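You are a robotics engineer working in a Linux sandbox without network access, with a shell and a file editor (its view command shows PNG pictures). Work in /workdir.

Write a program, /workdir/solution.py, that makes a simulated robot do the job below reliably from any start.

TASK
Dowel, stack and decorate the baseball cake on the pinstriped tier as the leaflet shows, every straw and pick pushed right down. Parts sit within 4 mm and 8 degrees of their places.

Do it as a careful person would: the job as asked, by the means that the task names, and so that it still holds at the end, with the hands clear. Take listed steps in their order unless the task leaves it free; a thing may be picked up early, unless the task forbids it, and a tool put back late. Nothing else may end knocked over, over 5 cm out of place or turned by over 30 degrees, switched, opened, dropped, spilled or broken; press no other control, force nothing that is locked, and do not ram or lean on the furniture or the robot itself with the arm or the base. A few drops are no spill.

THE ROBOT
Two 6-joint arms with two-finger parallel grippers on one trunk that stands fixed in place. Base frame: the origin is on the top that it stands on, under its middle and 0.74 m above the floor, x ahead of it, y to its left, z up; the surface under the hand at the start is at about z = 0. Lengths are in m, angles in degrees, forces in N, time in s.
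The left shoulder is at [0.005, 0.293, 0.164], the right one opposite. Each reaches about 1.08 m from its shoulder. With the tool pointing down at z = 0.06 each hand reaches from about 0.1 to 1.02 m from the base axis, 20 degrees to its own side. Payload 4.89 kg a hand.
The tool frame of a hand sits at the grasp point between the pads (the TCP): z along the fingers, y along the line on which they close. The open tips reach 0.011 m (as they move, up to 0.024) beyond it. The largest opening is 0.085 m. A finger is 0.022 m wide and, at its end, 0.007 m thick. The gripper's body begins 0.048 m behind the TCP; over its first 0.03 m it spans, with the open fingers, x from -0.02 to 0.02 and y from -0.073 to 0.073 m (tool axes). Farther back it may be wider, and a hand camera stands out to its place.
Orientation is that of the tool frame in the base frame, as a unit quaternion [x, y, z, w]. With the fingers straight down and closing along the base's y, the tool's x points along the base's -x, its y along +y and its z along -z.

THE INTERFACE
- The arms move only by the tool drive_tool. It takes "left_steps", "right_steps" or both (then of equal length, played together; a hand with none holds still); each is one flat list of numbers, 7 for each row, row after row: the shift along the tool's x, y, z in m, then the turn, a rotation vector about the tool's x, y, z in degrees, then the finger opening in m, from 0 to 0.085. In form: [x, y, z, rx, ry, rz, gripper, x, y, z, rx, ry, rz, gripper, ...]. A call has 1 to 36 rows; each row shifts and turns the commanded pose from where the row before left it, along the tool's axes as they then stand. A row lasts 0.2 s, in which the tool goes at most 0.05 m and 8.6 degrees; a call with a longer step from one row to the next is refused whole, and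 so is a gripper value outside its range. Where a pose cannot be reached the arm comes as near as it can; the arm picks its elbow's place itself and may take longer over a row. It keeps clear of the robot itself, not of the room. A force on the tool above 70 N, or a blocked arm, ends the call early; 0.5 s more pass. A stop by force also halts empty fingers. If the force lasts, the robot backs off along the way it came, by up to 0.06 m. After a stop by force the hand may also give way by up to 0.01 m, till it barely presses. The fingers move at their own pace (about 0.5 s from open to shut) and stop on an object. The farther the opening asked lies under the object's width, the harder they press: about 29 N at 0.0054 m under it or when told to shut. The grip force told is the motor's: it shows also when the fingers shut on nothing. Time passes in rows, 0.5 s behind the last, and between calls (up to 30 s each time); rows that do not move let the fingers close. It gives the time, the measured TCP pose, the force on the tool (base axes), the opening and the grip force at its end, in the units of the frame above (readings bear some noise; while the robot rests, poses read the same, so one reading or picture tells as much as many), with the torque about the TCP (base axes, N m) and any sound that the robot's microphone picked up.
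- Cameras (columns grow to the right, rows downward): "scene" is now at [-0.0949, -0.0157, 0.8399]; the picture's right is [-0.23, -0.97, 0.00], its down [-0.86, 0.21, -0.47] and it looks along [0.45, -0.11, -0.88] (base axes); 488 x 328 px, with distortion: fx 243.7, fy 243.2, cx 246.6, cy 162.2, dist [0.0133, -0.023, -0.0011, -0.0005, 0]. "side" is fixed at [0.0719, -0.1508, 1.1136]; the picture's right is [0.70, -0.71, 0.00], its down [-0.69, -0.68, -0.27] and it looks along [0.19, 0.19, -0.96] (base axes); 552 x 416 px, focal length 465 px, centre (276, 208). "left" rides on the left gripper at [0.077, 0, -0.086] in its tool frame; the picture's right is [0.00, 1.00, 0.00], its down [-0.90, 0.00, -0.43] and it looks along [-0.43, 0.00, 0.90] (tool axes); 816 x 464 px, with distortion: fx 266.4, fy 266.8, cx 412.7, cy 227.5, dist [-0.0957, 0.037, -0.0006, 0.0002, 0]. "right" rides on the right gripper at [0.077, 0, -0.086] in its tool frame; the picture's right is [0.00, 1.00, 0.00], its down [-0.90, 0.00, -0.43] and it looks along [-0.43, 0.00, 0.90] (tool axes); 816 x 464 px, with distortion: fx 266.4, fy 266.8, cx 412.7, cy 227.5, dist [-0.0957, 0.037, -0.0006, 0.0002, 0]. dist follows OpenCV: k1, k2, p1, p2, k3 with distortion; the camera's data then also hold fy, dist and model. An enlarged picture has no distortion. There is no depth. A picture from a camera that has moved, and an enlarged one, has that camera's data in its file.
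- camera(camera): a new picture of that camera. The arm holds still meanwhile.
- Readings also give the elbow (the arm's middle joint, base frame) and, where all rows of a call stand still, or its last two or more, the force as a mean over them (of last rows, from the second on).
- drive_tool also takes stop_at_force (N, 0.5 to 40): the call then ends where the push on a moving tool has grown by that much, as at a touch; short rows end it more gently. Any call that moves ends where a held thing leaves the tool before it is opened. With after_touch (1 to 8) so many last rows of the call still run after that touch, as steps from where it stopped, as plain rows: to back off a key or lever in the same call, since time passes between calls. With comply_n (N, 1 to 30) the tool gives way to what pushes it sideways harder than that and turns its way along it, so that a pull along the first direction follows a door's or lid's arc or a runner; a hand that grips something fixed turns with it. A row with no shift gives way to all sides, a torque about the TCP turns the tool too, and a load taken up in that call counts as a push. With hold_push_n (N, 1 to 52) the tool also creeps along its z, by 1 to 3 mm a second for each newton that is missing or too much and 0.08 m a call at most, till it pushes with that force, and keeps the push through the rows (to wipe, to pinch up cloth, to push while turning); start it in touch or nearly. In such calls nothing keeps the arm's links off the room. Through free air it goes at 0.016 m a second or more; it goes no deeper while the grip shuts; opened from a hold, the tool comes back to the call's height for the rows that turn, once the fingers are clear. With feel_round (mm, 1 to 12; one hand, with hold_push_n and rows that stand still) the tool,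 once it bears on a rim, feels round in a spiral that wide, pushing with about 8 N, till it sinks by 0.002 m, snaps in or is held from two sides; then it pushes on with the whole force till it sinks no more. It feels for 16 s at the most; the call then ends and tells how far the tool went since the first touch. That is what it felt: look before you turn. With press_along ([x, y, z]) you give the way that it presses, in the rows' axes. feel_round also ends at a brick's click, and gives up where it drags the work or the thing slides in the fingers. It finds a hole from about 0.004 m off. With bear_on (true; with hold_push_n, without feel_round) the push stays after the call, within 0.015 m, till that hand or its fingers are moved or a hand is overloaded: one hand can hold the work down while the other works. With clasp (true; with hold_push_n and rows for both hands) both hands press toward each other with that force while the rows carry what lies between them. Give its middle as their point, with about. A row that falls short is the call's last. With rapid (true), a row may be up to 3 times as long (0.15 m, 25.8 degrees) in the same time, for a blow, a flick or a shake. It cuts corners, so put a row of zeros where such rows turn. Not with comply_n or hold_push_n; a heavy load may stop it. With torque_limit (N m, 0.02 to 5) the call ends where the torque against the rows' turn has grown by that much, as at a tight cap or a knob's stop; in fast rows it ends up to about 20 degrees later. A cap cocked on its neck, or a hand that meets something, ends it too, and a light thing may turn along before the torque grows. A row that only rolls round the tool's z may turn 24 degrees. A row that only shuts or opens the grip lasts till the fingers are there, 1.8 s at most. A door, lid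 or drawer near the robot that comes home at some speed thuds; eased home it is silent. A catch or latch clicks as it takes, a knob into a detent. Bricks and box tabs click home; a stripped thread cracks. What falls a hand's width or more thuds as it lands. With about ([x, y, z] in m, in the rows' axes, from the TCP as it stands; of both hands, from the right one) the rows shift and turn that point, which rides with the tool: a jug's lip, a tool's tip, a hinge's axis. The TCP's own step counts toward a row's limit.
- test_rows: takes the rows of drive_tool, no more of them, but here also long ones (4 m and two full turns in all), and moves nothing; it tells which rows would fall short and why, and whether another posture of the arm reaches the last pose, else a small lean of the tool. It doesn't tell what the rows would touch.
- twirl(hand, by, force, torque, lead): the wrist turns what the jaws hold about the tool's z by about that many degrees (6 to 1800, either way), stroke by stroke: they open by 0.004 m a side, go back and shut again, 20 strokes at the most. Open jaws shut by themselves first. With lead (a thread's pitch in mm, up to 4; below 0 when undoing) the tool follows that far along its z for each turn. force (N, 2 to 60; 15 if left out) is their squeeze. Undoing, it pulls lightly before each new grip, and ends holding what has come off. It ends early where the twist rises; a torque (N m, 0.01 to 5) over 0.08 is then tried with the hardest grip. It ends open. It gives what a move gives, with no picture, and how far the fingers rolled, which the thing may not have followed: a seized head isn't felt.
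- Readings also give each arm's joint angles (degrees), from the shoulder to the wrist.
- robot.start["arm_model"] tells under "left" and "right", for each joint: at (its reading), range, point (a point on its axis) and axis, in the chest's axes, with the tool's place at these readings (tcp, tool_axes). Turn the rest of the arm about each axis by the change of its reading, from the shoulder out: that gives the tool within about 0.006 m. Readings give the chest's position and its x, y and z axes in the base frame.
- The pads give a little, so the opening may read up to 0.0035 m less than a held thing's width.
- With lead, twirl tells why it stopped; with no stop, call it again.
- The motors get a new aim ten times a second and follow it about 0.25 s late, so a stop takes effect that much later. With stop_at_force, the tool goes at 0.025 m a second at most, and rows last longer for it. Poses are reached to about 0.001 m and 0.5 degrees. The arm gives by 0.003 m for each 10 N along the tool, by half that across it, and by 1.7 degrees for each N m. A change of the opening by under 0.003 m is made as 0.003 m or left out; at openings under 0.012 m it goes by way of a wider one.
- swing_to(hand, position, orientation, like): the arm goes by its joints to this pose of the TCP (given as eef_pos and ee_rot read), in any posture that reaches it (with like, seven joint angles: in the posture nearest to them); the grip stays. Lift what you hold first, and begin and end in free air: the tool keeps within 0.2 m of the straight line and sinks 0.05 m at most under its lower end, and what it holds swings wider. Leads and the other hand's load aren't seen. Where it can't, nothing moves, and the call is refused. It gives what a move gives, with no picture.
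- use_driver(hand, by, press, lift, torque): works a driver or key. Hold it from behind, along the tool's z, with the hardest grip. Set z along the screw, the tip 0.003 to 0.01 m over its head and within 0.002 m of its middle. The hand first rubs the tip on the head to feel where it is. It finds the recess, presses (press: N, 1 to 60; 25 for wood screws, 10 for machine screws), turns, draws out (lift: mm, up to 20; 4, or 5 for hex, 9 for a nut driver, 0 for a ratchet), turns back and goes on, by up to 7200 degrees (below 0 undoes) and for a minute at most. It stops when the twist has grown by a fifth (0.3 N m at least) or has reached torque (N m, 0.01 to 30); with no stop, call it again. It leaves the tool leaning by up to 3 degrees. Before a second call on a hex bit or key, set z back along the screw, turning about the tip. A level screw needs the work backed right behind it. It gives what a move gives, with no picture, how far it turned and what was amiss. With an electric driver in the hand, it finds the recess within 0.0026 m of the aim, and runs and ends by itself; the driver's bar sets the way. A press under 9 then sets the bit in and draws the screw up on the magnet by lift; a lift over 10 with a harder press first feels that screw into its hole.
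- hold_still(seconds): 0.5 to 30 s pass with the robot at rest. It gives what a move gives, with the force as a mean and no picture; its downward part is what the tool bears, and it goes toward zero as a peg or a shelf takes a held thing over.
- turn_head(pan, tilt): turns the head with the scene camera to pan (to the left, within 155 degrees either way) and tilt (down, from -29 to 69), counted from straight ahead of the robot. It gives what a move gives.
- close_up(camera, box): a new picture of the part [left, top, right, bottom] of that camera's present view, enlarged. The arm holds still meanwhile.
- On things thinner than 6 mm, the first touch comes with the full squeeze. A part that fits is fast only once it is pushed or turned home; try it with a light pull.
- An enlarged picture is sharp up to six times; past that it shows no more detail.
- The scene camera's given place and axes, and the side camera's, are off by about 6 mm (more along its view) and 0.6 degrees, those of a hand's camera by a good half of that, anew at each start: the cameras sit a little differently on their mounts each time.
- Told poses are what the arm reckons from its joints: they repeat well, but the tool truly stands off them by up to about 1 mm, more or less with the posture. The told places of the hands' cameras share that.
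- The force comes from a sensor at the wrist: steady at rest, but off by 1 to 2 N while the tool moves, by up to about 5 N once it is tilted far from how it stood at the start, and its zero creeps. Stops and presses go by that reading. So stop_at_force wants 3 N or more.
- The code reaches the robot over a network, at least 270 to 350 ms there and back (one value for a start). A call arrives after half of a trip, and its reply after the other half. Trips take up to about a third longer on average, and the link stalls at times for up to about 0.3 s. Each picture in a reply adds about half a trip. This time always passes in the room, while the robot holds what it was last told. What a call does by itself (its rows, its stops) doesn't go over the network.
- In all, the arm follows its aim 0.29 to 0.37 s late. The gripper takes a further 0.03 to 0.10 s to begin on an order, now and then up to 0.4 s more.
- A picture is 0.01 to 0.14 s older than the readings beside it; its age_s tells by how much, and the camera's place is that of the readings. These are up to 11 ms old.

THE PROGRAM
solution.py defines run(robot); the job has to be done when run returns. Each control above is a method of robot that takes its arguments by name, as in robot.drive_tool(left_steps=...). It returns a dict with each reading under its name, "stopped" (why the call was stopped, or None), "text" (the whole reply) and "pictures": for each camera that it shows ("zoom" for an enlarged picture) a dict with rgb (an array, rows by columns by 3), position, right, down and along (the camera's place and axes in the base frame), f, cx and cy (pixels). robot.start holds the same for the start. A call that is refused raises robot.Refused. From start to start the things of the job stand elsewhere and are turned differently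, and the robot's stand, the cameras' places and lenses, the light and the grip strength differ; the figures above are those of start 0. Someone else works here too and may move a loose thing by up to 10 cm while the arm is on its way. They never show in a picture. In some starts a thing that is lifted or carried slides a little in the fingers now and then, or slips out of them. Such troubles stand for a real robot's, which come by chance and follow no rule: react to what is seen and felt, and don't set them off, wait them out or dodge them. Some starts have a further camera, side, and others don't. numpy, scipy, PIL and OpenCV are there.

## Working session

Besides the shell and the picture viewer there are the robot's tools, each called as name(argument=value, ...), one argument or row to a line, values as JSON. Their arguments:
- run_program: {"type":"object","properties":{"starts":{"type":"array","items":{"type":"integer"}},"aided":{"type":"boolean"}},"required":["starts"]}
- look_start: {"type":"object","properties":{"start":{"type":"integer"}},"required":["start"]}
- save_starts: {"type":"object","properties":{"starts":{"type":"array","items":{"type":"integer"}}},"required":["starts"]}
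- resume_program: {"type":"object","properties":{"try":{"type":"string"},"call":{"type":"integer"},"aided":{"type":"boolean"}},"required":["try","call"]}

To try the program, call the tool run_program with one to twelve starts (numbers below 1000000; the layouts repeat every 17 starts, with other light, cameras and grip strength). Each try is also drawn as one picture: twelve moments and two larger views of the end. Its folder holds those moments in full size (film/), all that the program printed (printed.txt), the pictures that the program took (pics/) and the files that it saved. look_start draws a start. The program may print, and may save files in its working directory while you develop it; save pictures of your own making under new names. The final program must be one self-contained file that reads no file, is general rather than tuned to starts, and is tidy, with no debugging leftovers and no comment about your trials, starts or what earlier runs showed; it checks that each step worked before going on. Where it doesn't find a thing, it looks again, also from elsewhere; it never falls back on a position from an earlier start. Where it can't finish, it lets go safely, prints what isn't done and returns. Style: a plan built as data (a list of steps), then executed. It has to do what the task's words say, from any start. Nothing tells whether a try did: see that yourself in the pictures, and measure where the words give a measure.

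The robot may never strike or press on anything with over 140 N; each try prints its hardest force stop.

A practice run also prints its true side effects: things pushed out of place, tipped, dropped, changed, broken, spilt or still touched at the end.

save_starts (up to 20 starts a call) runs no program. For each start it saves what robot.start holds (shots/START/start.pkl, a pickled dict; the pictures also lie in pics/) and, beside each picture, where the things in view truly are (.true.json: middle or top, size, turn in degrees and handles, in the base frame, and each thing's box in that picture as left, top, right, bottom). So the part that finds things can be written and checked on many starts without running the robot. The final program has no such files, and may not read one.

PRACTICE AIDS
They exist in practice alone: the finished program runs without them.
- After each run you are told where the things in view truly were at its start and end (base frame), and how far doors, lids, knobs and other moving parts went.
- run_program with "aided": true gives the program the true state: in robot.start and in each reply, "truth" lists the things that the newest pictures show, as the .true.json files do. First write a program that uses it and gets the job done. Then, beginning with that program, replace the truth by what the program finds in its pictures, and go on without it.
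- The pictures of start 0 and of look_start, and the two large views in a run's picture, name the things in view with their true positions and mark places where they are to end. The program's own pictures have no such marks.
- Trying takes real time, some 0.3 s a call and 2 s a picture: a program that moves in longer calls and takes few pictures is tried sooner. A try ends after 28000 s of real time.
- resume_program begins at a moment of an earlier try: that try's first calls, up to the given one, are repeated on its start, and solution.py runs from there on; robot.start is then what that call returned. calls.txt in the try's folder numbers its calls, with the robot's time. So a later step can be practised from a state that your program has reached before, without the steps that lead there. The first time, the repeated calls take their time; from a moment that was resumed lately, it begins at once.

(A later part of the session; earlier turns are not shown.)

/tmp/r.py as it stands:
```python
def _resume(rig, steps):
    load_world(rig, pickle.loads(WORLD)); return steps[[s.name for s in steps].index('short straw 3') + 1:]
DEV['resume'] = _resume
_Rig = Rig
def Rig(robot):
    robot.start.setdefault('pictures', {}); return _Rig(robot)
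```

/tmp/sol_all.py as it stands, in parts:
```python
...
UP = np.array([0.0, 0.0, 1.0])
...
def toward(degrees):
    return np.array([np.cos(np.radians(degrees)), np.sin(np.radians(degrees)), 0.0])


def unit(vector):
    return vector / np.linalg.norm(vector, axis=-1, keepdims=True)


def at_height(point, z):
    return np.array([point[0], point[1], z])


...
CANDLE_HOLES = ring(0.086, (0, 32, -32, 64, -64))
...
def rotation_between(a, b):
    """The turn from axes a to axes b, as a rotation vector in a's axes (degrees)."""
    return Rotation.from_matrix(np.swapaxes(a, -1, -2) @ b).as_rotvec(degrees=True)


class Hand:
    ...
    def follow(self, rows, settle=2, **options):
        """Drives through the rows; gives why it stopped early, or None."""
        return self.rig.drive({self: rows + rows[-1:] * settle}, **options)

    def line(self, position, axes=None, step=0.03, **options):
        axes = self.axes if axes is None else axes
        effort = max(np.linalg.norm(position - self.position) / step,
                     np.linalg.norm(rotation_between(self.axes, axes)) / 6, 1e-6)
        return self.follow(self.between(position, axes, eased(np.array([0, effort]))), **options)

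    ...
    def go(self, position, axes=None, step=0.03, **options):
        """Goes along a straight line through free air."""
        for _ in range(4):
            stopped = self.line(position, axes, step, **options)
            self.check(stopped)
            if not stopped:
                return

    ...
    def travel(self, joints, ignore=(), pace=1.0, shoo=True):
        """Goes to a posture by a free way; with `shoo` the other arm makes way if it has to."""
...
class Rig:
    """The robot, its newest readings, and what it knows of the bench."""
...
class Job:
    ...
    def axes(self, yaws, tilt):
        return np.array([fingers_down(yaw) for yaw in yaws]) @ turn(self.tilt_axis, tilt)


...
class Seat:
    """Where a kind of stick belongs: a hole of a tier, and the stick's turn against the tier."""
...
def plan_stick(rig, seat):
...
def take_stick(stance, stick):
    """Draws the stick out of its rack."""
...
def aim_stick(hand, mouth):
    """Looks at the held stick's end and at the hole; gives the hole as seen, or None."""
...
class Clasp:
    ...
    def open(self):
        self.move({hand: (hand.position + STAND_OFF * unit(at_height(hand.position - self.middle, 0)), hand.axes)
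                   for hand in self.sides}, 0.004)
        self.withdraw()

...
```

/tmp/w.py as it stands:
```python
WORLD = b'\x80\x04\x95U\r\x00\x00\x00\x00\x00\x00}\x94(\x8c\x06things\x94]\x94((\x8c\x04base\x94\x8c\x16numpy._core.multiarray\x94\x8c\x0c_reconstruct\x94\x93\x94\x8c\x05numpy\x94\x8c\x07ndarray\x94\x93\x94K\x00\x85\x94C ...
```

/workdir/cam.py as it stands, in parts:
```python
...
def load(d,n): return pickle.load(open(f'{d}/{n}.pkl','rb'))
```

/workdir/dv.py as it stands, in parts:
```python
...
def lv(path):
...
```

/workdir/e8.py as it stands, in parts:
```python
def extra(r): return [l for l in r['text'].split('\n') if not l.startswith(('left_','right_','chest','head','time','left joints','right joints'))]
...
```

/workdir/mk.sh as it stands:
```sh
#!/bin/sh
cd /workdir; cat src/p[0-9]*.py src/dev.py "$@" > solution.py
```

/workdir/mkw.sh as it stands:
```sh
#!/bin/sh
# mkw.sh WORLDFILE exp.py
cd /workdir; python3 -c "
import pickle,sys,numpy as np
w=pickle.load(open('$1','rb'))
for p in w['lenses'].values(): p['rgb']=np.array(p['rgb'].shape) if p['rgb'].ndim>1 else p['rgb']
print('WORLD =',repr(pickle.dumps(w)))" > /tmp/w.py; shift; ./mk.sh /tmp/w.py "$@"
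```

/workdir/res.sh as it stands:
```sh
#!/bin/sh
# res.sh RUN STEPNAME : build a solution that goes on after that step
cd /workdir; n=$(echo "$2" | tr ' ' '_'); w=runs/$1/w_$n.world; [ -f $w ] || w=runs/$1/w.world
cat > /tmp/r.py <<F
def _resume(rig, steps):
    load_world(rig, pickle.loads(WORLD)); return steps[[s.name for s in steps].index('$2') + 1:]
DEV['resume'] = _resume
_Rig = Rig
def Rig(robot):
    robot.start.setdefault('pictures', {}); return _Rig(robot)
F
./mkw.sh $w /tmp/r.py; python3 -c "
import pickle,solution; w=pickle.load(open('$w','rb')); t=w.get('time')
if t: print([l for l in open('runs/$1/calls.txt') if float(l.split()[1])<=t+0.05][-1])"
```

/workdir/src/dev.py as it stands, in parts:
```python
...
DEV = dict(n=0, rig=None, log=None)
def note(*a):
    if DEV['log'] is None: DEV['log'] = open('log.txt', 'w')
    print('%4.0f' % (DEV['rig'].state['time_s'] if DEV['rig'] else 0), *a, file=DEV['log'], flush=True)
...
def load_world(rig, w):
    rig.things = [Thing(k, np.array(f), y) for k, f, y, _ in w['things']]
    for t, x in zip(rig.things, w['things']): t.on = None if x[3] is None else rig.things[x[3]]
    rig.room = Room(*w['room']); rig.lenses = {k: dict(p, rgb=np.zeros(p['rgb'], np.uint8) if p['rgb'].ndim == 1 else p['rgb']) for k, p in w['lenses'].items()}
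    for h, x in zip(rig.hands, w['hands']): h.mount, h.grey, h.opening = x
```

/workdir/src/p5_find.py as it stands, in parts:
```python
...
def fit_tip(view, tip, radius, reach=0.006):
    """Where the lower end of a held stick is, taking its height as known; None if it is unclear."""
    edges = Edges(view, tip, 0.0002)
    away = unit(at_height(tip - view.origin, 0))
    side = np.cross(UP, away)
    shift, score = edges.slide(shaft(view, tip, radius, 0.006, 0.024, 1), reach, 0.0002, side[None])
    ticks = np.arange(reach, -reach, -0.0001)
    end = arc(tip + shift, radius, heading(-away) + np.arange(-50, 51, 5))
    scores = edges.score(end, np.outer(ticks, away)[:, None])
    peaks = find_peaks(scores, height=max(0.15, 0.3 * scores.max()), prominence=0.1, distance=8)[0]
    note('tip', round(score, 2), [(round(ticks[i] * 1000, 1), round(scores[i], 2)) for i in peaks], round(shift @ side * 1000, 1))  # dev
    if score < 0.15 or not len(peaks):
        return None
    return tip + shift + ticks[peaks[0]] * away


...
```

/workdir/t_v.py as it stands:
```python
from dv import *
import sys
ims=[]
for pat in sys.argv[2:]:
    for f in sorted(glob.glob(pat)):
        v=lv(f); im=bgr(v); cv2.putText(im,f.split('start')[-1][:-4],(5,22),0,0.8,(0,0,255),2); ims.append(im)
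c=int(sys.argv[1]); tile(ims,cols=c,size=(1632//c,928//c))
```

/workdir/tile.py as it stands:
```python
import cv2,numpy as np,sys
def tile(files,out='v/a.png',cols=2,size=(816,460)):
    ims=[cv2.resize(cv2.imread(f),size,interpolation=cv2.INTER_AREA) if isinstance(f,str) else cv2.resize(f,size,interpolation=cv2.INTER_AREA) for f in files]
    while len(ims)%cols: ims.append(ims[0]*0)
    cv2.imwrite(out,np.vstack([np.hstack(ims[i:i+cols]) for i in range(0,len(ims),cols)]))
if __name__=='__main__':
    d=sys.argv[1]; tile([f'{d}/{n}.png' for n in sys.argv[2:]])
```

View /workdir/v/a.png

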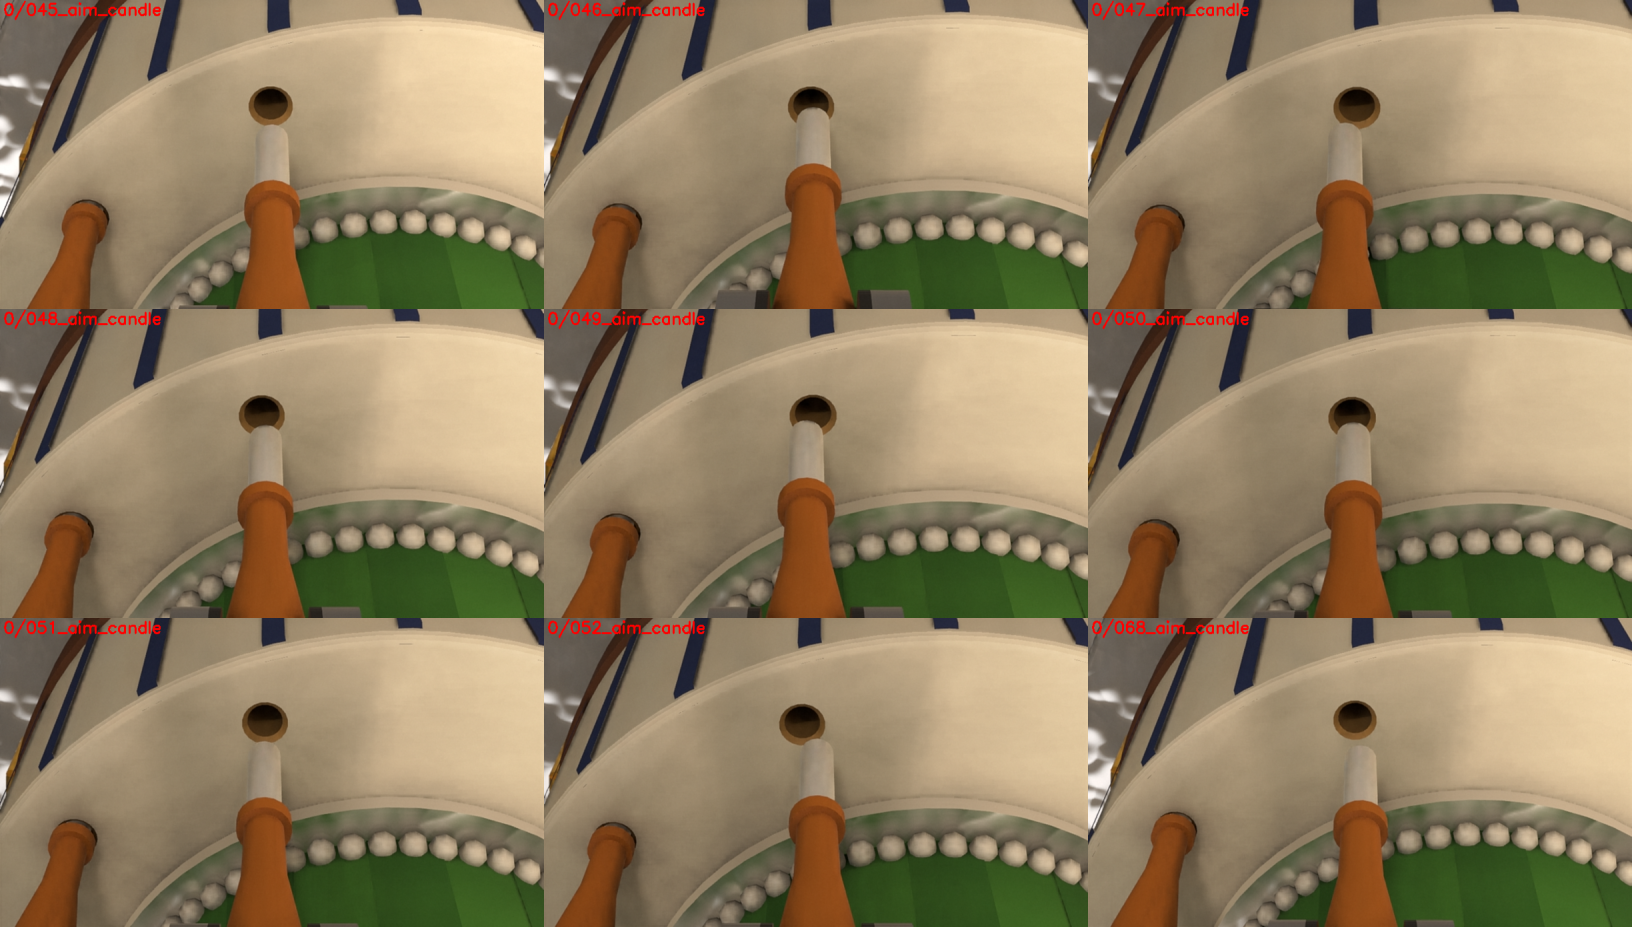

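View /workdir/runs/030_start0/film.png

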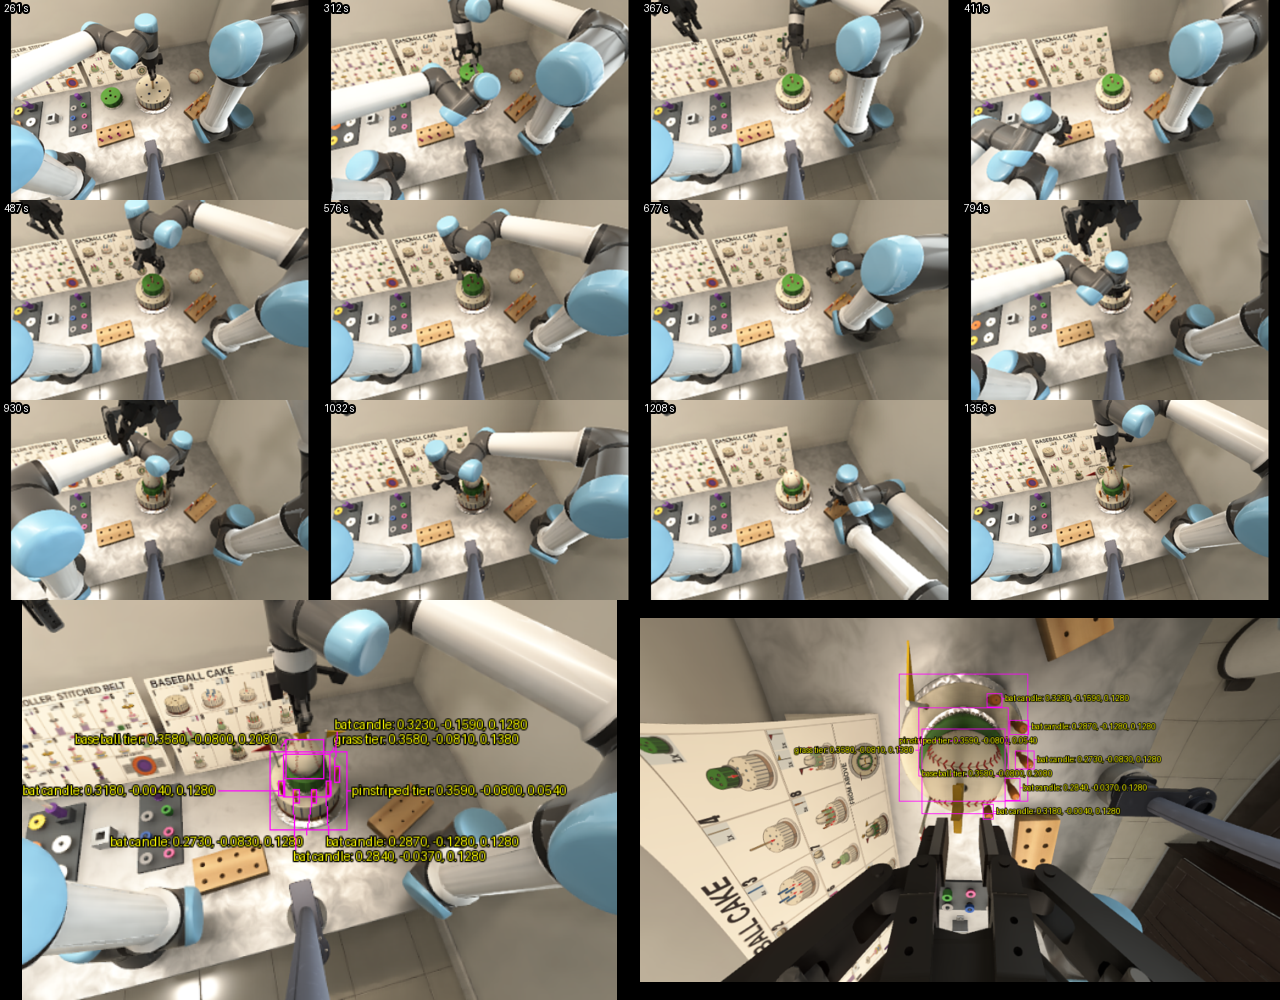

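```bash
cd /workdir; python3 t_v.py 3 'runs/030_start0/07[0-8]*pkl'; python3 - <<'E'
from dv import *
for f in sorted(glob.glob('runs/030_start0/07[0-8]*pkl')):
    v=lv(f); t=v.extra['truth']; t=t['things'] if isinstance(t,dict) else t
    print(f,[(x['name'],x['centre'],x['yaw'],x['tilt']) for x in t if 'candle' not in x['name'] and 'tier' not in x['name']])
E
head -5 runs/030_start0/calls.txt; tail -5 runs/030_start0/calls.txt; ls runs/030_start0/film; python3 -c "
import json,glob
for f in glob.glob('/workdir/shots/0/pics/*.true.json'): print(f,sorted(set(t['name'] for t in json.load(open(f))['things'])))"
```

```text
runs/030_start0/070_pre_red_pennant.pkl [('long dowel straw', [0.389, -0.11, 0.059], 103.0, 0), ('long dowel straw', [0.327, -0.051, 0.059], 79.0, 0), ('long dowel straw', [0.329, -0.112, 0.059], 80.0, 0), ('long dowel straw', [0.389, -0.049, 0.059], 99.0, 0), ('short dowel straw', [0.39, -0.081, 0.14], 67.0, 0), ('short dowel straw', [0.342, -0.054, 0.14], 143.0, 0), ('short dowel straw', [0.343, -0.109, 0.14], 91.0, 0), ('centre rod', [0.359, -0.081, 0.106], 62.0, 0)]
runs/030_start0/071_aim_red_pennant.pkl [('long dowel straw', [0.389, -0.11, 0.059], 103.0, 0), ('long dowel straw', [0.327, -0.051, 0.059], 79.0, 0), ('long dowel straw', [0.329, -0.112, 0.059], 80.0, 0), ('long dowel straw', [0.389, -0.049, 0.059], 99.0, 0), ('short dowel straw', [0.39, -0.081, 0.14], 67.0, 0), ('short dowel straw', [0.342, -0.054, 0.14], 143.0, 0), ('short dowel straw', [0.343, -0.109, 0.14], 91.0, 0), ('centre rod', [0.359, -0.081, 0.106], 62.0, 0)]
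runs/030_start0/072_after_red_pennant.pkl [('long dowel straw', [0.389, -0.11, 0.059], 103.0, 0), ('long dowel straw', [0.327, -0.051, 0.059], 79.0, 0), ('long dowel straw', [0.329, -0.112, 0.059], 80.0, 0), ('long dowel straw', [0.389, -0.049, 0.059], 99.0, 0), ('short dowel straw', [0.39, -0.081, 0.14], 67.0, 0), ('short dowel straw', [0.342, -0.054, 0.14], 143.0, 0), ('short dowel straw', [0.343, -0.109, 0.14], 91.0, 0), ('centre rod', [0.359, -0.081, 0.106], 62.0, 0)]
runs/030_start0/073_pre_yellow_pennant.pkl [('long dowel straw', [0.389, -0.11, 0.059], 103.0, 0), ('long dowel straw', [0.327, -0.051, 0.059], 79.0, 0), ('long dowel straw', [0.329, -0.112, 0.059], 80.0, 0), ('long dowel straw', [0.389, -0.049, 0.059], 99.0, 0), ('short dowel straw', [0.39, -0.081, 0.14], 67.0, 0), ('short dowel straw', [0.342, -0.054, 0.14], 143.0, 0), ('short dowel straw', [0.343, -0.109, 0.14], 91.0, 0), ('centre rod', [0.359, -0.081, 0.106], 62.0, 0)]
runs/030_start0/074_aim_yellow_pennant.pkl [('long dowel straw', [0.389, -0.11, 0.059], 103.0, 0), ('long dowel straw', [0.327, -0.051, 0.059], 79.0, 0), ('long dowel straw', [0.329, -0.112, 0.059], 80.0, 0), ('long dowel straw', [0.389, -0.049, 0.059], 99.0, 0), ('short dowel straw', [0.39, -0.081, 0.14], 67.0, 0), ('short dowel straw', [0.342, -0.054, 0.14], 143.0, 0), ('short dowel straw', [0.343, -0.109, 0.14], 91.0, 0), ('centre rod', [0.359, -0.081, 0.106], 62.0, 0)]
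runs/030_start0/075_after_yellow_pennant.pkl [('long dowel straw', [0.389, -0.109, 0.059], 103.0, 0), ('long dowel straw', [0.327, -0.051, 0.059], 79.0, 0), ('long dowel straw', [0.329, -0.112, 0.059], 80.0, 0), ('long dowel straw', [0.389, -0.049, 0.059], 99.0, 0), ('short dowel straw', [0.39, -0.081, 0.14], 67.0, 0), ('short dowel straw', [0.342, -0.054, 0.14], 143.0, 0), ('short dowel straw', [0.343, -0.109, 0.14], 91.0, 0), ('centre rod', [0.359, -0.081, 0.106], 61.0, 0)]
runs/030_start0/076_pre_star.pkl [('long dowel straw', [0.389, -0.109, 0.059], 103.0, 0), ('long dowel straw', [0.327, -0.051, 0.059], 79.0, 0), ('long dowel straw', [0.329, -0.112, 0.059], 80.0, 0), ('long dowel straw', [0.389, -0.049, 0.059], 99.0, 0), ('short dowel straw', [0.39, -0.081, 0.14], 67.0, 0), ('short dowel straw', [0.342, -0.054, 0.14], 143.0, 0), ('short dowel straw', [0.343, -0.109, 0.14], 91.0, 0), ('centre rod', [0.359, -0.081, 0.106], 61.0, 0)]
runs/030_start0/077_aim_star.pkl [('long dowel straw', [0.389, -0.109, 0.059], 103.0, 0), ('long dowel straw', [0.327, -0.051, 0.059], 79.0, 0), ('long dowel straw', [0.329, -0.112, 0.059], 80.0, 0), ('long dowel straw', [0.389, -0.049, 0.059], 99.0, 0), ('short dowel straw', [0.39, -0.081, 0.14], 67.0, 0), ('short dowel straw', [0.342, -0.054, 0.14], 143.0, 0), ('short dowel straw', [0.343, -0.109, 0.14], 91.0, 0), ('centre rod', [0.359, -0.081, 0.106], 61.0, 0)]
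runs/030_start0/078_after_star.pkl [('long dowel straw', [0.389, -0.109, 0.059], 103.0, 0), ('long dowel straw', [0.327, -0.051, 0.059], 79.0, 0), ('long dowel straw', [0.329, -0.112, 0.059], 80.0, 0), ('long dowel straw', [0.389, -0.049, 0.059], 99.0, 0), ('short dowel straw', [0.39, -0.081, 0.14], 67.0, 0), ('short dowel straw', [0.342, -0.054, 0.14], 143.0, 0), ('short dowel straw', [0.343, -0.109, 0.14], 91.0, 0), ('centre rod', [0.358, -0.081, 0.106], 61.0, 0)]
1 2.4 s drive_tool
2 2.7 s camera
3 3.2 s camera
4 15.9 s drive_tool
5 16.2 s close_up
539 1348.5 s drive_tool
540 1352.1 s drive_tool
541 1353.6 s drive_tool
542 1355.7 s drive_tool
543 1356.0 s close_up
00_261s.png
01_312s.png
02_367s.png
03_411s.png
04_487s.png
05_576s.png
06_677s.png
07_794s.png
08_930s.png
09_1032s.png
10_1208s.png
11_1356s.png
/workdir/shots/0/pics/000_side.true.json ['baseball tier', 'bat candle', 'centre rod', 'grass tier', 'long dowel straw', 'pinstriped tier', 'short dowel straw']
/workdir/shots/0/pics/000_scene.true.json ['baseball tier', 'bat candle', 'centre rod', 'grass tier', 'long dowel straw', 'pinstriped tier', 'short dowel straw']
/workdir/shots/0/pics/000_right.true.json ['baseball tier', 'bat candle', 'centre rod', 'grass tier', 'long dowel straw', 'pinstriped tier', 'short dowel straw']
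/workdir/shots/0/pics/000_left.true.json ['baseball tier', 'bat candle', 'centre rod', 'grass tier', 'long dowel straw', 'pinstriped tier', 'short dowel straw']
```

View /workdir/v/a.png

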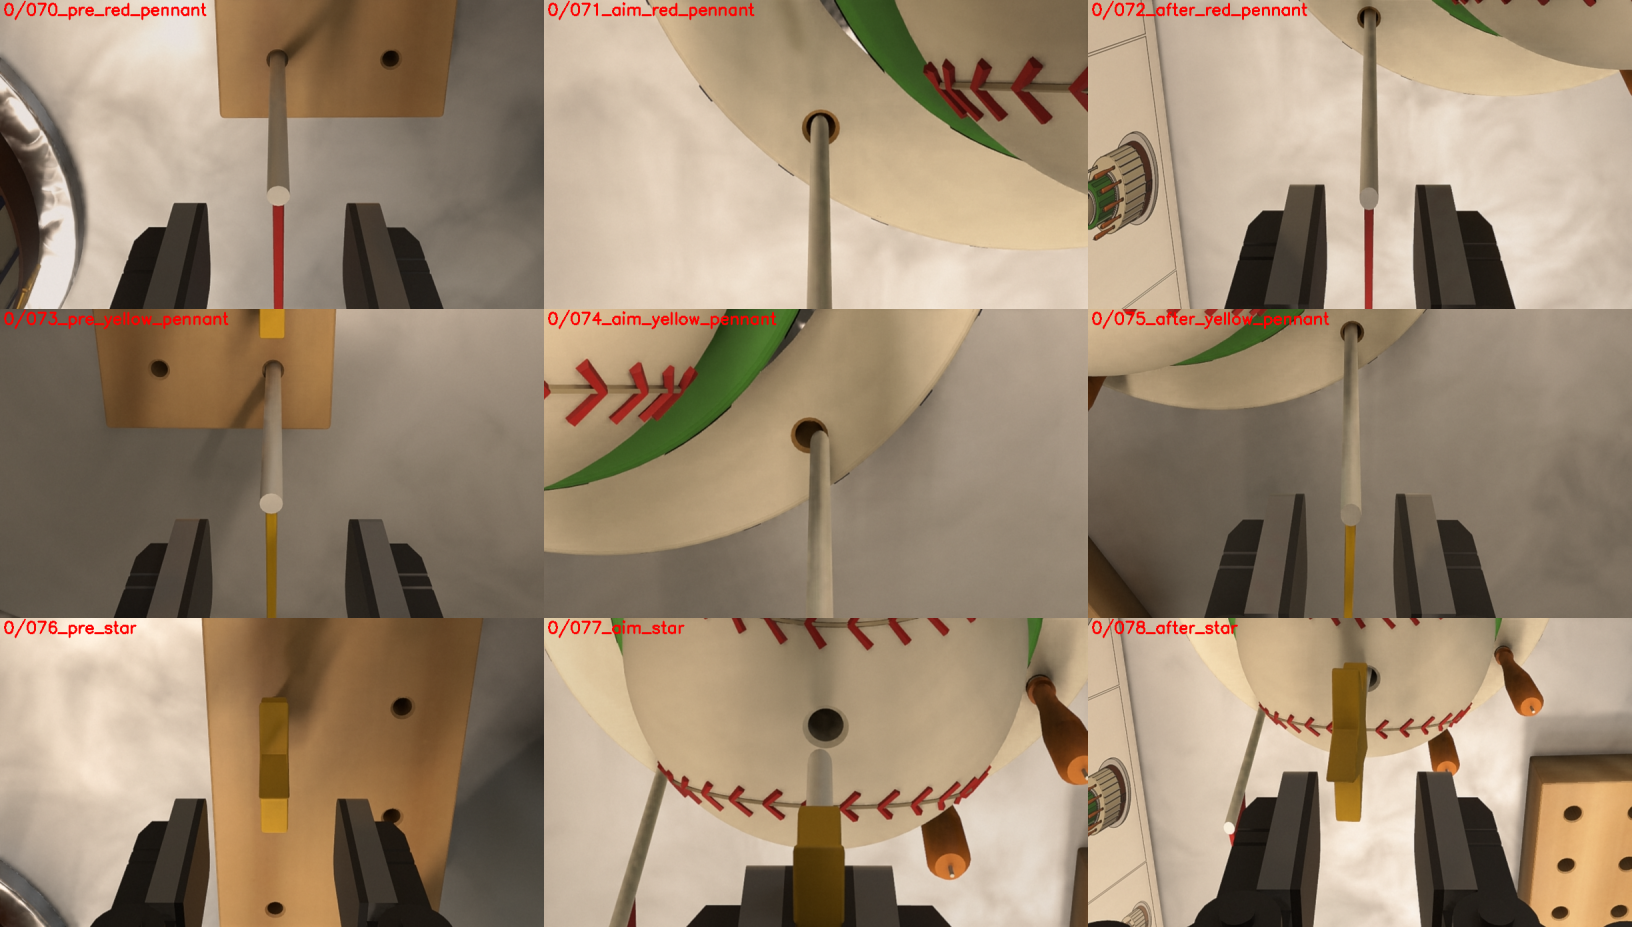

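```bash
cd /workdir; sed -i 's/shaft(view, tip, radius, 0.006, 0.024, 1), reach/shaft(view, tip, radius, radius, 4.5 * radius, 1), reach/' src/p5_find.py
cat > e20.py <<'E'
def run(robot):
    robot.start.setdefault('pictures', {})
    rig = DEV['rig'] = Rig(robot); load_world(rig, pickle.loads(WORLD))
    seat = Seat('candle', 'base', CANDLE_HOLES[4])
    stick, stance = plan_stick(rig, seat); hand, axes = stance.hand, stance.place_axes
    take_stick(stance, stick); hand.travel(stance.placing[-1])
    mouth = aim_stick(hand, seat.mouth(rig)); note('foot', (hand.held_foot - mouth) * 1000)
    hand.go(mouth - axes @ hand.hold + 0.006 * UP, axes, step=0.002)
    m2 = aim_stick(hand, mouth); note('foot', (hand.held_foot - mouth) * 1000)
    ex, ey = unit(at_height(axes[:, 0], 0)), axes[:, 1]; M = np.array([ex, ey, UP])
    for mode in ('feel', 'comply'):
      for a, b in [(0, 0), (1, 0), (-1, 0), (0, 1), (0, -1), (2, 0), (-2, 0), (0, 2), (0, -2), (3, 0), (-3, 0), (0, 3)]:
        level = mouth - axes @ hand.hold; off = (a * ex + b * ey) / 1000
        hand.go(level + off + 0.004 * UP, axes, step=0.002); f0, t0 = hand.force, np.array(rig.state[hand.name + '_wrist_torque']); p0 = hand.position
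        if mode == 'feel': s = hand.line(level + off - 0.005 * UP, axes, 0.0007, stop_at_force=3)
        else: s = hand.line(level + off - 0.005 * UP, axes, 0.0007, stop_at_force=5, comply_n=1)
        note(mode, (a, b), (M @ (p0 - level) * 1000).round(1), bool(s), (M @ (hand.position - level) * 1000).round(1), 'F', (M @ (hand.force - f0)).round(1),
             'T', (M @ (np.array(rig.state[hand.name + '_wrist_torque']) - t0)).round(3), rotation_between(axes, hand.axes).round(1), s if (a, b) == (3, 0) else '')
        hand.go(at_height(hand.position, level[2] + 0.006), axes, step=0.002)
      aim_stick(hand, mouth)
E
./res.sh 030_start0 "candle 4"; ./mkw.sh runs/030_start0/w_candle_4.world e20.py
```

```text
372 937.4 s drive_tool
```

resume_program(
  try="030_start0",
  call=372,
)

```text
start 0: the program ran to its end; ended at 1175 s after 85 calls; force stops 0; side effects: bat candle4 is still touched; picture: runs/032_start0/film.png
truly, at the start (base frame, m): pinstriped tier middle [0.359, -0.081, 0.054], turned -88.0 degrees; grass tier middle [0.398, 0.171, 0.031], turned -90.0 degrees; baseball tier middle [0.427, -0.385, 0.039], turned -58.0 degrees; long dowel straw middle [0.157, 0.104, 0.067], turned 93.0 degrees; long dowel straw middle [0.197, 0.199, 0.067], turned 93.0 degrees; long dowel straw middle [0.2, 0.153, 0.067], turned 93.0 degrees; long dowel straw middle [0.203, 0.107, 0.067], turned 93.0 degrees; short dowel straw middle [0.148, 0.242, 0.049], turned 93.0 degrees; short dowel straw middle [0.151, 0.196, 0.049], turned 93.0 degrees; short dowel straw middle [0.154, 0.15, 0.049], turned 93.0 degrees; centre rod middle [0.194, 0.245, 0.099], turned 93.0 degrees; bat candle middle [0.159, -0.284, 0.063], turned 118.0 degrees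; bat candle middle [0.181, -0.325, 0.063], turned 118.0 degrees; bat candle middle [0.202, -0.365, 0.063], turned 118.0 degrees; bat candle middle [0.224, -0.406, 0.063], turned 118.0 degrees; bat candle middle [0.221, -0.303, 0.063], turned 118.0 degrees
truly, at the end (base frame, m): pinstriped tier middle [0.359, -0.081, 0.054], turned -88.0 degrees; grass tier middle [0.359, -0.081, 0.138], turned -89.0 degrees; baseball tier middle [0.36, -0.079, 0.208], turned -88.0 degrees; short dowel straw middle [0.39, -0.08, 0.14], turned 68.0 degrees; short dowel straw middle [0.343, -0.054, 0.14], turned 144.0 degrees; short dowel straw middle [0.344, -0.108, 0.14], turned 92.0 degrees; centre rod middle [0.359, -0.08, 0.106], turned 64.0 degrees; bat candle middle [0.324, -0.159, 0.128], turned 128.0 degrees; bat candle middle [0.288, -0.129, 0.128], turned -72.0 degrees; bat candle middle [0.273, -0.083, 0.128], turned -43.0 degrees; bat candle middle [0.284, -0.037, 0.128], turned -132.0 degrees; bat candle middle [0.321, -0.003, 0.158], turned 96.0 degrees; pennant middle [0.187, -0.237, 0.072], turned 118.0 degrees; pennant middle [0.278, -0.409, 0.072], turned -62.0 degrees; star topper middle [0.243, -0.344, 0.061], turned -62.0 degrees; dowel holder middle [0.175, 0.175, 0.02], turned -86.0 degrees
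```

```bash
cd /workdir; cat runs/032_start0/log.txt | cut -c1-260
```

```text
 943 stance right 1.3 8
 948 pre candle 0.66 1.0 [ 0.3 -0.1]
 956 grip False 0.0129 17.3
 963 tip 0.39 [(0.3, 0.24), (-1.1, 0.25), (-2.5, 0.24)] 1.0
 963 hole 1.03 [ 0.2 -0.2] 0.0
 963 foot [ 1.5069 -0.6914 14.3967]
 967 tip 0.38 [(-0.4, 1.15), (-2.0, 0.4), (-4.8, 1.32)] -0.2
 967 hole 1.1 [-0.2  0.1] 0.33
 967 foot [-0.0995 -0.3279  6.1095]
 974 feel (0, 0) [0.9 1.2 3.8] False [-0.7 -0.6 -4.7] F [1.2 0.2 0.4] T [ 0.028 -0.158 -0.01 ] [-0.4  0.2  0.2] 
 982 feel (1, 0) [1.  0.1 4.5] True [ 0.5 -0.1 -2.7] F [ 0.  -1.2  0.6] T [-0.1  -0.18  0.03] [-0.2 -0.4 -0.3] 
 991 feel (-1, 0) [ 0.4 -0.2  4.7] True [-1.1 -0.1 -4.6] F [ 1.2 -0.9 -0.7] T [-0.072  0.008  0.02 ] [-0.2 -0.2  0.2] 
1000 feel (0, 1) [-0.5  0.3  4.3] False [-0.3  0.6 -5.3] F [ 1.2 -1.6  0.9] T [ 0.261 -0.157 -0.01 ] [ 0.3 -0.2  0.1] 
1009 feel (0, -1) [ 0.  -0.2  4.3] True [-0.  -1.3 -2.8] F [-1.6  0.8  0.8] T [-0.074  0.017  0.   ] [-0.2 -0.3  0.1] 
1016 feel (2, 0) [ 1.8 -0.8  4.1] True [2.2 0.4 0.2] F [ 0.6 -0.6  0.3] T [-0.06  -0.061  0.02 ] [-0.1 -0.1  0.1] 
1025 feel (-2, 0) [-2.2  0.7  4.5] True [-1.6 -0.5 -3. ] F [ 0.7 -0.4  0.2] T [-0.07   0.049  0.03 ] [-0.2 -0.1  0.1] 
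1033 feel (0, 2) [0.2 2.5 4.1] True [ 0.2  2.5 -0.2] F [-0.1  0.2  1.6] T [ 0.07  -0.049 -0.02 ] [-0.2 -0.1  0.1] 
1041 feel (0, -2) [-0.4 -1.7  4.6] True [-0.5 -1.4 -1.8] F [-0.3  1.   1.2] T [ 0.002 -0.01   0.01 ] [0.  0.2 0.1] 
1048 feel (3, 0) [3.2 0.  4.3] True [ 2.8  0.5 -0.1] F [ 0.3 -0.5  0.7] T [-0.089 -0.016  0.01 ] [-0.1 -0.1  0.1] stopped in row 9 (right hand): the force on the tool changed by as much as was asked; the commanded pose now lies on the row's line, as far along 
1056 feel (-3, 0) [-3.   0.1  3.6] True [-2.2  0.1 -2.1] F [ 1.  -0.3  0.1] T [-0.044 -0.038  0.01 ] [-0.  -0.1  0.1] 
1065 feel (0, 3) [-0.2  2.4  4.8] True [ 0.4  2.7 -0.1] F [ 1.1 -0.   1.3] T [ 0.059 -0.162  0.   ] [-0.  -0.2 -0.4] 
1067 tip 0.38 [(0.6, 0.84)] 0.0
1067 hole 1.04 [-0.2 -0.2] 0.28
1074 comply (0, 0) [-1.2  0.   4.4] True [-0.4  0.1 -3.8] F [-0.4 -0.2 -0.2] T [ 0.01  -0.059  0.01 ] [ 0.1 -0.5  0.1] 
1082 comply (1, 0) [ 0.9 -0.2  3.9] False [ 0.1 -0.1 -3.6] F [ 0.6 -0.3 -0.2] T [-0.035 -0.087  0.02 ] [-0.4 -1.  -0.3] 
1092 comply (-1, 0) [-1.2 -0.2  4.4] False [-0.7 -0.4 -5.6] F [ 1.2 -0.2 -0.9] T [ 0.006 -0.151  0.01 ] [-0.2 -0.6 -0.3] 
1100 comply (0, 1) [-0.2  1.   3.8] True [-0.9  0.9 -3.4] F [-0.6 -0.6  1.4] T [0.061 0.001 0.   ] [-0.3 -0.2 -0.3] 
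1109 comply (0, -1) [-0.6 -0.9  3.7] False [-1.   0.3 -4.1] F [-1.  -0.1 -0.1] T [0.042 0.109 0.01 ] [ 0.1 -0.   0.1] 
1117 comply (2, 0) [2.  0.2 3.8] True [ 1.7  0.  -1. ] F [-0.6 -0.5  2.5] T [-0.002  0.071  0.   ] [-0.  -0.1  0.1] 
1126 comply (-2, 0) [-2.   0.6  3.9] False [-1.9  0.2 -4.5] F [ 0.1 -0.5  0.3] T [-0.059 -0.01   0.01 ] [-0.3  0.6 -0.3] 
1136 comply (0, 2) [-0.3  1.8  4.2] False [-1.6  0.9 -1.6] F [-0.6  0.2  0.6] T [0.052 0.111 0.01 ] [-0.2  0.5 -0.4] 
1145 comply (0, -2) [ 0.7 -1.8  4.5] False [-1.3 -0.4 -3.6] F [0.1 0.9 0.6] T [ 0.127 -0.028  0.   ] [ 0.1 -0.   0.1] 
1154 comply (3, 0) [2.7 0.1 4.3] False [ 2.5 -0.8 -1.5] F [ 0.5 -0.5 -0.1] T [-0.056 -0.142  0.02 ] [-0.3 -0.2 -0.4] None
1164 comply (-3, 0) [-2.7  0.1  4. ] False [-2.8 -0.6 -4.8] F [ 0.4 -0.4 -0.5] T [0.036 0.027 0.01 ] [-0.7  1.5 -0.4] 
1172 comply (0, 3) [0.1 3.  3.8] True [-0.3  2.5 -2.4] F [-0.1 -0.2  0.4] T [ 0.051 -0.001  0.02 ] [ 0.5 -0.   0.4] 
1175 tip 0.38 [(1.1, 0.81), (-1.4, 0.33)] 0.1
1175 hole 1.06 [-0.1  0.2] 0.27
```

```bash
cd /workdir; cat > e21.py <<'E'
def run(robot):
    robot.start.setdefault('pictures', {})
    rig = DEV['rig'] = Rig(robot); load_world(rig, pickle.loads(WORLD))
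    seat = Seat('candle', 'base', CANDLE_HOLES[4])
    stick, stance = plan_stick(rig, seat); hand, axes = stance.hand, stance.place_axes
    take_stick(stance, stick); hand.travel(stance.placing[-1])
    mouth = aim_stick(hand, seat.mouth(rig)); note('foot', (hand.held_foot - mouth) * 1000)
    hand.go(mouth - axes @ hand.hold + 0.006 * UP, axes, step=0.002)
    m2 = aim_stick(hand, mouth); note('foot', (hand.held_foot - mouth) * 1000)
    ex, ey = unit(at_height(axes[:, 0], 0)), axes[:, 1]; M = np.array([ex, ey, UP])
    for mode in ('two', 'wiggle'):
      for a, b in [(1, 0), (-1, 0), (0, 1), (0, -1), (1.5, 0), (-1.5, 0), (0, 1.5), (0, -1.5), (1, 1), (-1, -1), (3, 0), (0, 3)]:
        level = mouth - axes @ hand.hold; off = (a * ex + b * ey) / 1000
        hand.go(level + off + 0.004 * UP, axes, step=0.002); f0 = hand.force; o = [mode, (a, b)]
        rep = lambda s: ['|', bool(s), (M @ (hand.position - level) * 1000).round(1), (M @ (hand.force - f0)).round(1)]
        o += rep(hand.line(level + off - 0.007 * UP, axes, 0.0007, stop_at_force=3))
        if 0.001 < level[2] - hand.position[2] < 0.0045:
            if mode == 'two': o += rep(hand.line(level + off - 0.007 * UP, axes, 0.0007, stop_at_force=5))
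            else:
                p = at_height(level + off, hand.position[2])
                rows = [(p + 0.001 * min(i / 3, 1) * toward(60 * i) - 0.00022 * i * UP, axes, hand.opening) for i in range(1, 19)]
                o += rep(hand.follow(rows, stop_at_force=5))
        note(*o)
        hand.go(at_height(hand.position, level[2] + 0.006), axes, step=0.002)
      aim_stick(hand, mouth)
E
./mkw.sh runs/030_start0/w_candle_4.world e21.py
```

```text
(no output)
```

resume_program(
  try="030_start0",
  call=372,
)

```text
start 0: the program ran to its end; ended at 1237 s after 100 calls; force stops 0; side effects: bat candle4 is still touched; picture: runs/033_start0/film.png
truly, at the start (base frame, m): pinstriped tier middle [0.359, -0.081, 0.054], turned -88.0 degrees; grass tier middle [0.398, 0.171, 0.031], turned -90.0 degrees; baseball tier middle [0.427, -0.385, 0.039], turned -58.0 degrees; long dowel straw middle [0.157, 0.104, 0.067], turned 93.0 degrees; long dowel straw middle [0.197, 0.199, 0.067], turned 93.0 degrees; long dowel straw middle [0.2, 0.153, 0.067], turned 93.0 degrees; long dowel straw middle [0.203, 0.107, 0.067], turned 93.0 degrees; short dowel straw middle [0.148, 0.242, 0.049], turned 93.0 degrees; short dowel straw middle [0.151, 0.196, 0.049], turned 93.0 degrees; short dowel straw middle [0.154, 0.15, 0.049], turned 93.0 degrees; centre rod middle [0.194, 0.245, 0.099], turned 93.0 degrees; bat candle middle [0.159, -0.284, 0.063], turned 118.0 degrees; bat candle middle [0.181, -0.325, 0.063], turned 118.0 degrees; bat candle middle [0.202, -0.365, 0.063], turned 118.0 degrees; bat candle middle [0.224, -0.406, 0.063], turned 118.0 degrees; bat candle middle [0.221, -0.303, 0.063], turned 118.0 degrees
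truly, at the end (base frame, m): pinstriped tier middle [0.359, -0.081, 0.054], turned -88.0 degrees; grass tier middle [0.359, -0.081, 0.138], turned -90.0 degrees; baseball tier middle [0.36, -0.079, 0.208], turned -89.0 degrees; bat candle middle [0.324, -0.159, 0.128], turned 127.0 degrees; bat candle middle [0.287, -0.128, 0.128], turned -73.0 degrees; bat candle middle [0.273, -0.083, 0.128], turned -43.0 degrees; bat candle middle [0.284, -0.037, 0.128], turned -132.0 degrees; bat candle middle [0.321, -0.002, 0.157], turned 88.0 degrees; pennant middle [0.189, -0.237, 0.072], turned 117.0 degrees; pennant middle [0.277, -0.41, 0.072], turned -63.0 degrees; star topper middle [0.244, -0.344, 0.061], turned -63.0 degrees; dowel holder middle [0.175, 0.175, 0.02], turned -86.0 degrees; cake leaflet middle [0.618, 0.083, 0.133], turned -89.0 degrees; narrow spacer middle [0.322, 0.339, 0.023], turned -90.0 degrees; wide spacer middle [0.388, 0.339, 0.03], turned -90.0 degrees; narrow spacer middle [0.256, 0.339, 0.023], turned -90.0 degrees
```

```bash
cd /workdir; cat runs/033_start0/log.txt | cut -c1-200
```

```text
 943 stance right 1.3 8
 948 pre candle 0.67 1.0 [ 0.4 -0.2]
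 956 grip False 0.0129 17.5
 963 tip 0.38 [(1.0, 0.26), (-0.0, 0.25), (-1.4, 0.24), (-4.4, 0.34)] 1.3
 963 hole 1.03 [ 0.2 -0.2] 0.0
 963 foot [ 1.3772 -0.0169 15.3053]
 966 tip 0.39 [(-0.2, 1.19), (-4.3, 1.13)] 0.1
 966 hole 1.08 [0. 0.] 0.33
 966 foot [-0.6365 -0.1256  5.9037]
 972 two (1, 0) | True [ 0.6  0.3 -0.7] [-0.9 -1.1  1.3]
 982 two (-1, 0) | False [-1.  -0.3 -7.3] [-1.3 -0.8  0. ]
 994 two (0, 1) | True [-0.5  0.8 -2.8] [ 0.7 -1.7 -0.8] | False [ 0.1  0.3 -7.2] [-1.1 -1.4  0.4]
1004 two (0, -1) | False [-0.4 -0.8 -6.7] [ 0.6 -0.8  0. ]
1016 two (1.5, 0) | True [ 1.1 -0.4 -1.2] [-0.9  0.1  0.3] | False [ 1.7  0.1 -6.7] [-3.1 -0.7  1.6]
1028 two (-1.5, 0) | True [-0.9 -0.1 -1.2] [ 0.2  0.4 -0.4] | False [-1.4 -0.  -6.6] [ 1.1  0.9 -0.2]
1039 two (0, 1.5) | True [ 0.3  1.5 -1.2] [0.  0.3 0.3] | False [-0.6  1.2 -5.9] [-0.8 -2.7  0.9]
1051 two (0, -1.5) | True [ 0.3 -1.3 -2.6] [-0.5  0.9  0.5] | False [-0.3 -1.1 -5.9] [-0.3  3.8  1.7]
1059 two (1, 1) | True [ 1.3  0.8 -1. ] [-0.7  0.4  0.9]
1068 two (-1, -1) | False [-0.6 -0.5 -6.6] [-0.1  0.7 -0.5]
1080 two (3, 0) | True [ 3.  -0.5 -2. ] [ 0.4 -1.   0.8] | True [ 3.2  0.3 -3. ] [ 0.5 -1.1  1.9]
1090 two (0, 3) | True [ 0.1  2.9 -1.4] [0.6 0.7 0.3] | True [ 0.1  2.7 -1.6] [-0.3  0.6  0. ]
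1092 tip 0.41 [(1.4, 0.67), (-1.6, 0.21)] -0.4
1092 hole 1.04 [-0.3  0. ] 0.22
1103 wiggle (1, 0) | True [ 0.6 -0.5 -1.7] [-0.3 -0.9  0.9] | False [ 0.5  0.3 -5.3] [-3.4 -2.1  1.5]
1113 wiggle (-1, 0) | False [-0.5 -0.3 -6.9] [-0.1 -1.3  0.2]
1126 wiggle (0, 1) | True [-0.5  0.8 -3.9] [ 0.1 -0.9 -0.5] | True [ 0.2  0.9 -6.3] [-1.8 -3.6  0.3]
1136 wiggle (0, -1) | False [-0.5 -1.  -7. ] [-1.1 -1.   0.2]
1150 wiggle (1.5, 0) | True [ 1.3 -0.1 -3.2] [-0.8 -0.2  0. ] | False [ 1.6  0.7 -7.2] [-0.9 -1.4  1.3]
1164 wiggle (-1.5, 0) | True [-1.4 -0.2 -3. ] [ 1.3 -0.2  0.5] | False [-0.5  0.  -6.7] [ 2.  -1.1 -0.1]
1177 wiggle (0, 1.5) | True [ 0.   1.2 -2.6] [ 0.5 -1.1  0.6] | False [ 0.   1.3 -5.7] [ 0.2 -2.7  0.6]
1187 wiggle (0, -1.5) | False [-0.1 -0.9 -7. ] [0.1 0.8 0.3]
1201 wiggle (1, 1) | True [ 0.7  0.6 -2.2] [-0.6 -1.7  0.8] | False [ 0.7  1.2 -5.7] [-1.8 -4.3  1.8]
1210 wiggle (-1, -1) | True [-0.9 -0.6 -4.7] [ 0.6  1.  -0.2]
1223 wiggle (3, 0) | True [ 3.4  0.2 -1.6] [0.6 0.3 0.9] | False [ 2.7  0.2 -5.2] [-1.2  0.2  0.5]
1234 wiggle (0, 3) | True [ 0.2  3.1 -1.4] [0.1 0.8 0.8] | True [ 0.7  3.1 -2.6] [-0.1  0.4  1.6]
1237 tip 0.34 [(2.6, 0.77), (-0.3, 0.29)] 0.3
1237 hole 1.07 [-0.2  0.6] 0.27
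```

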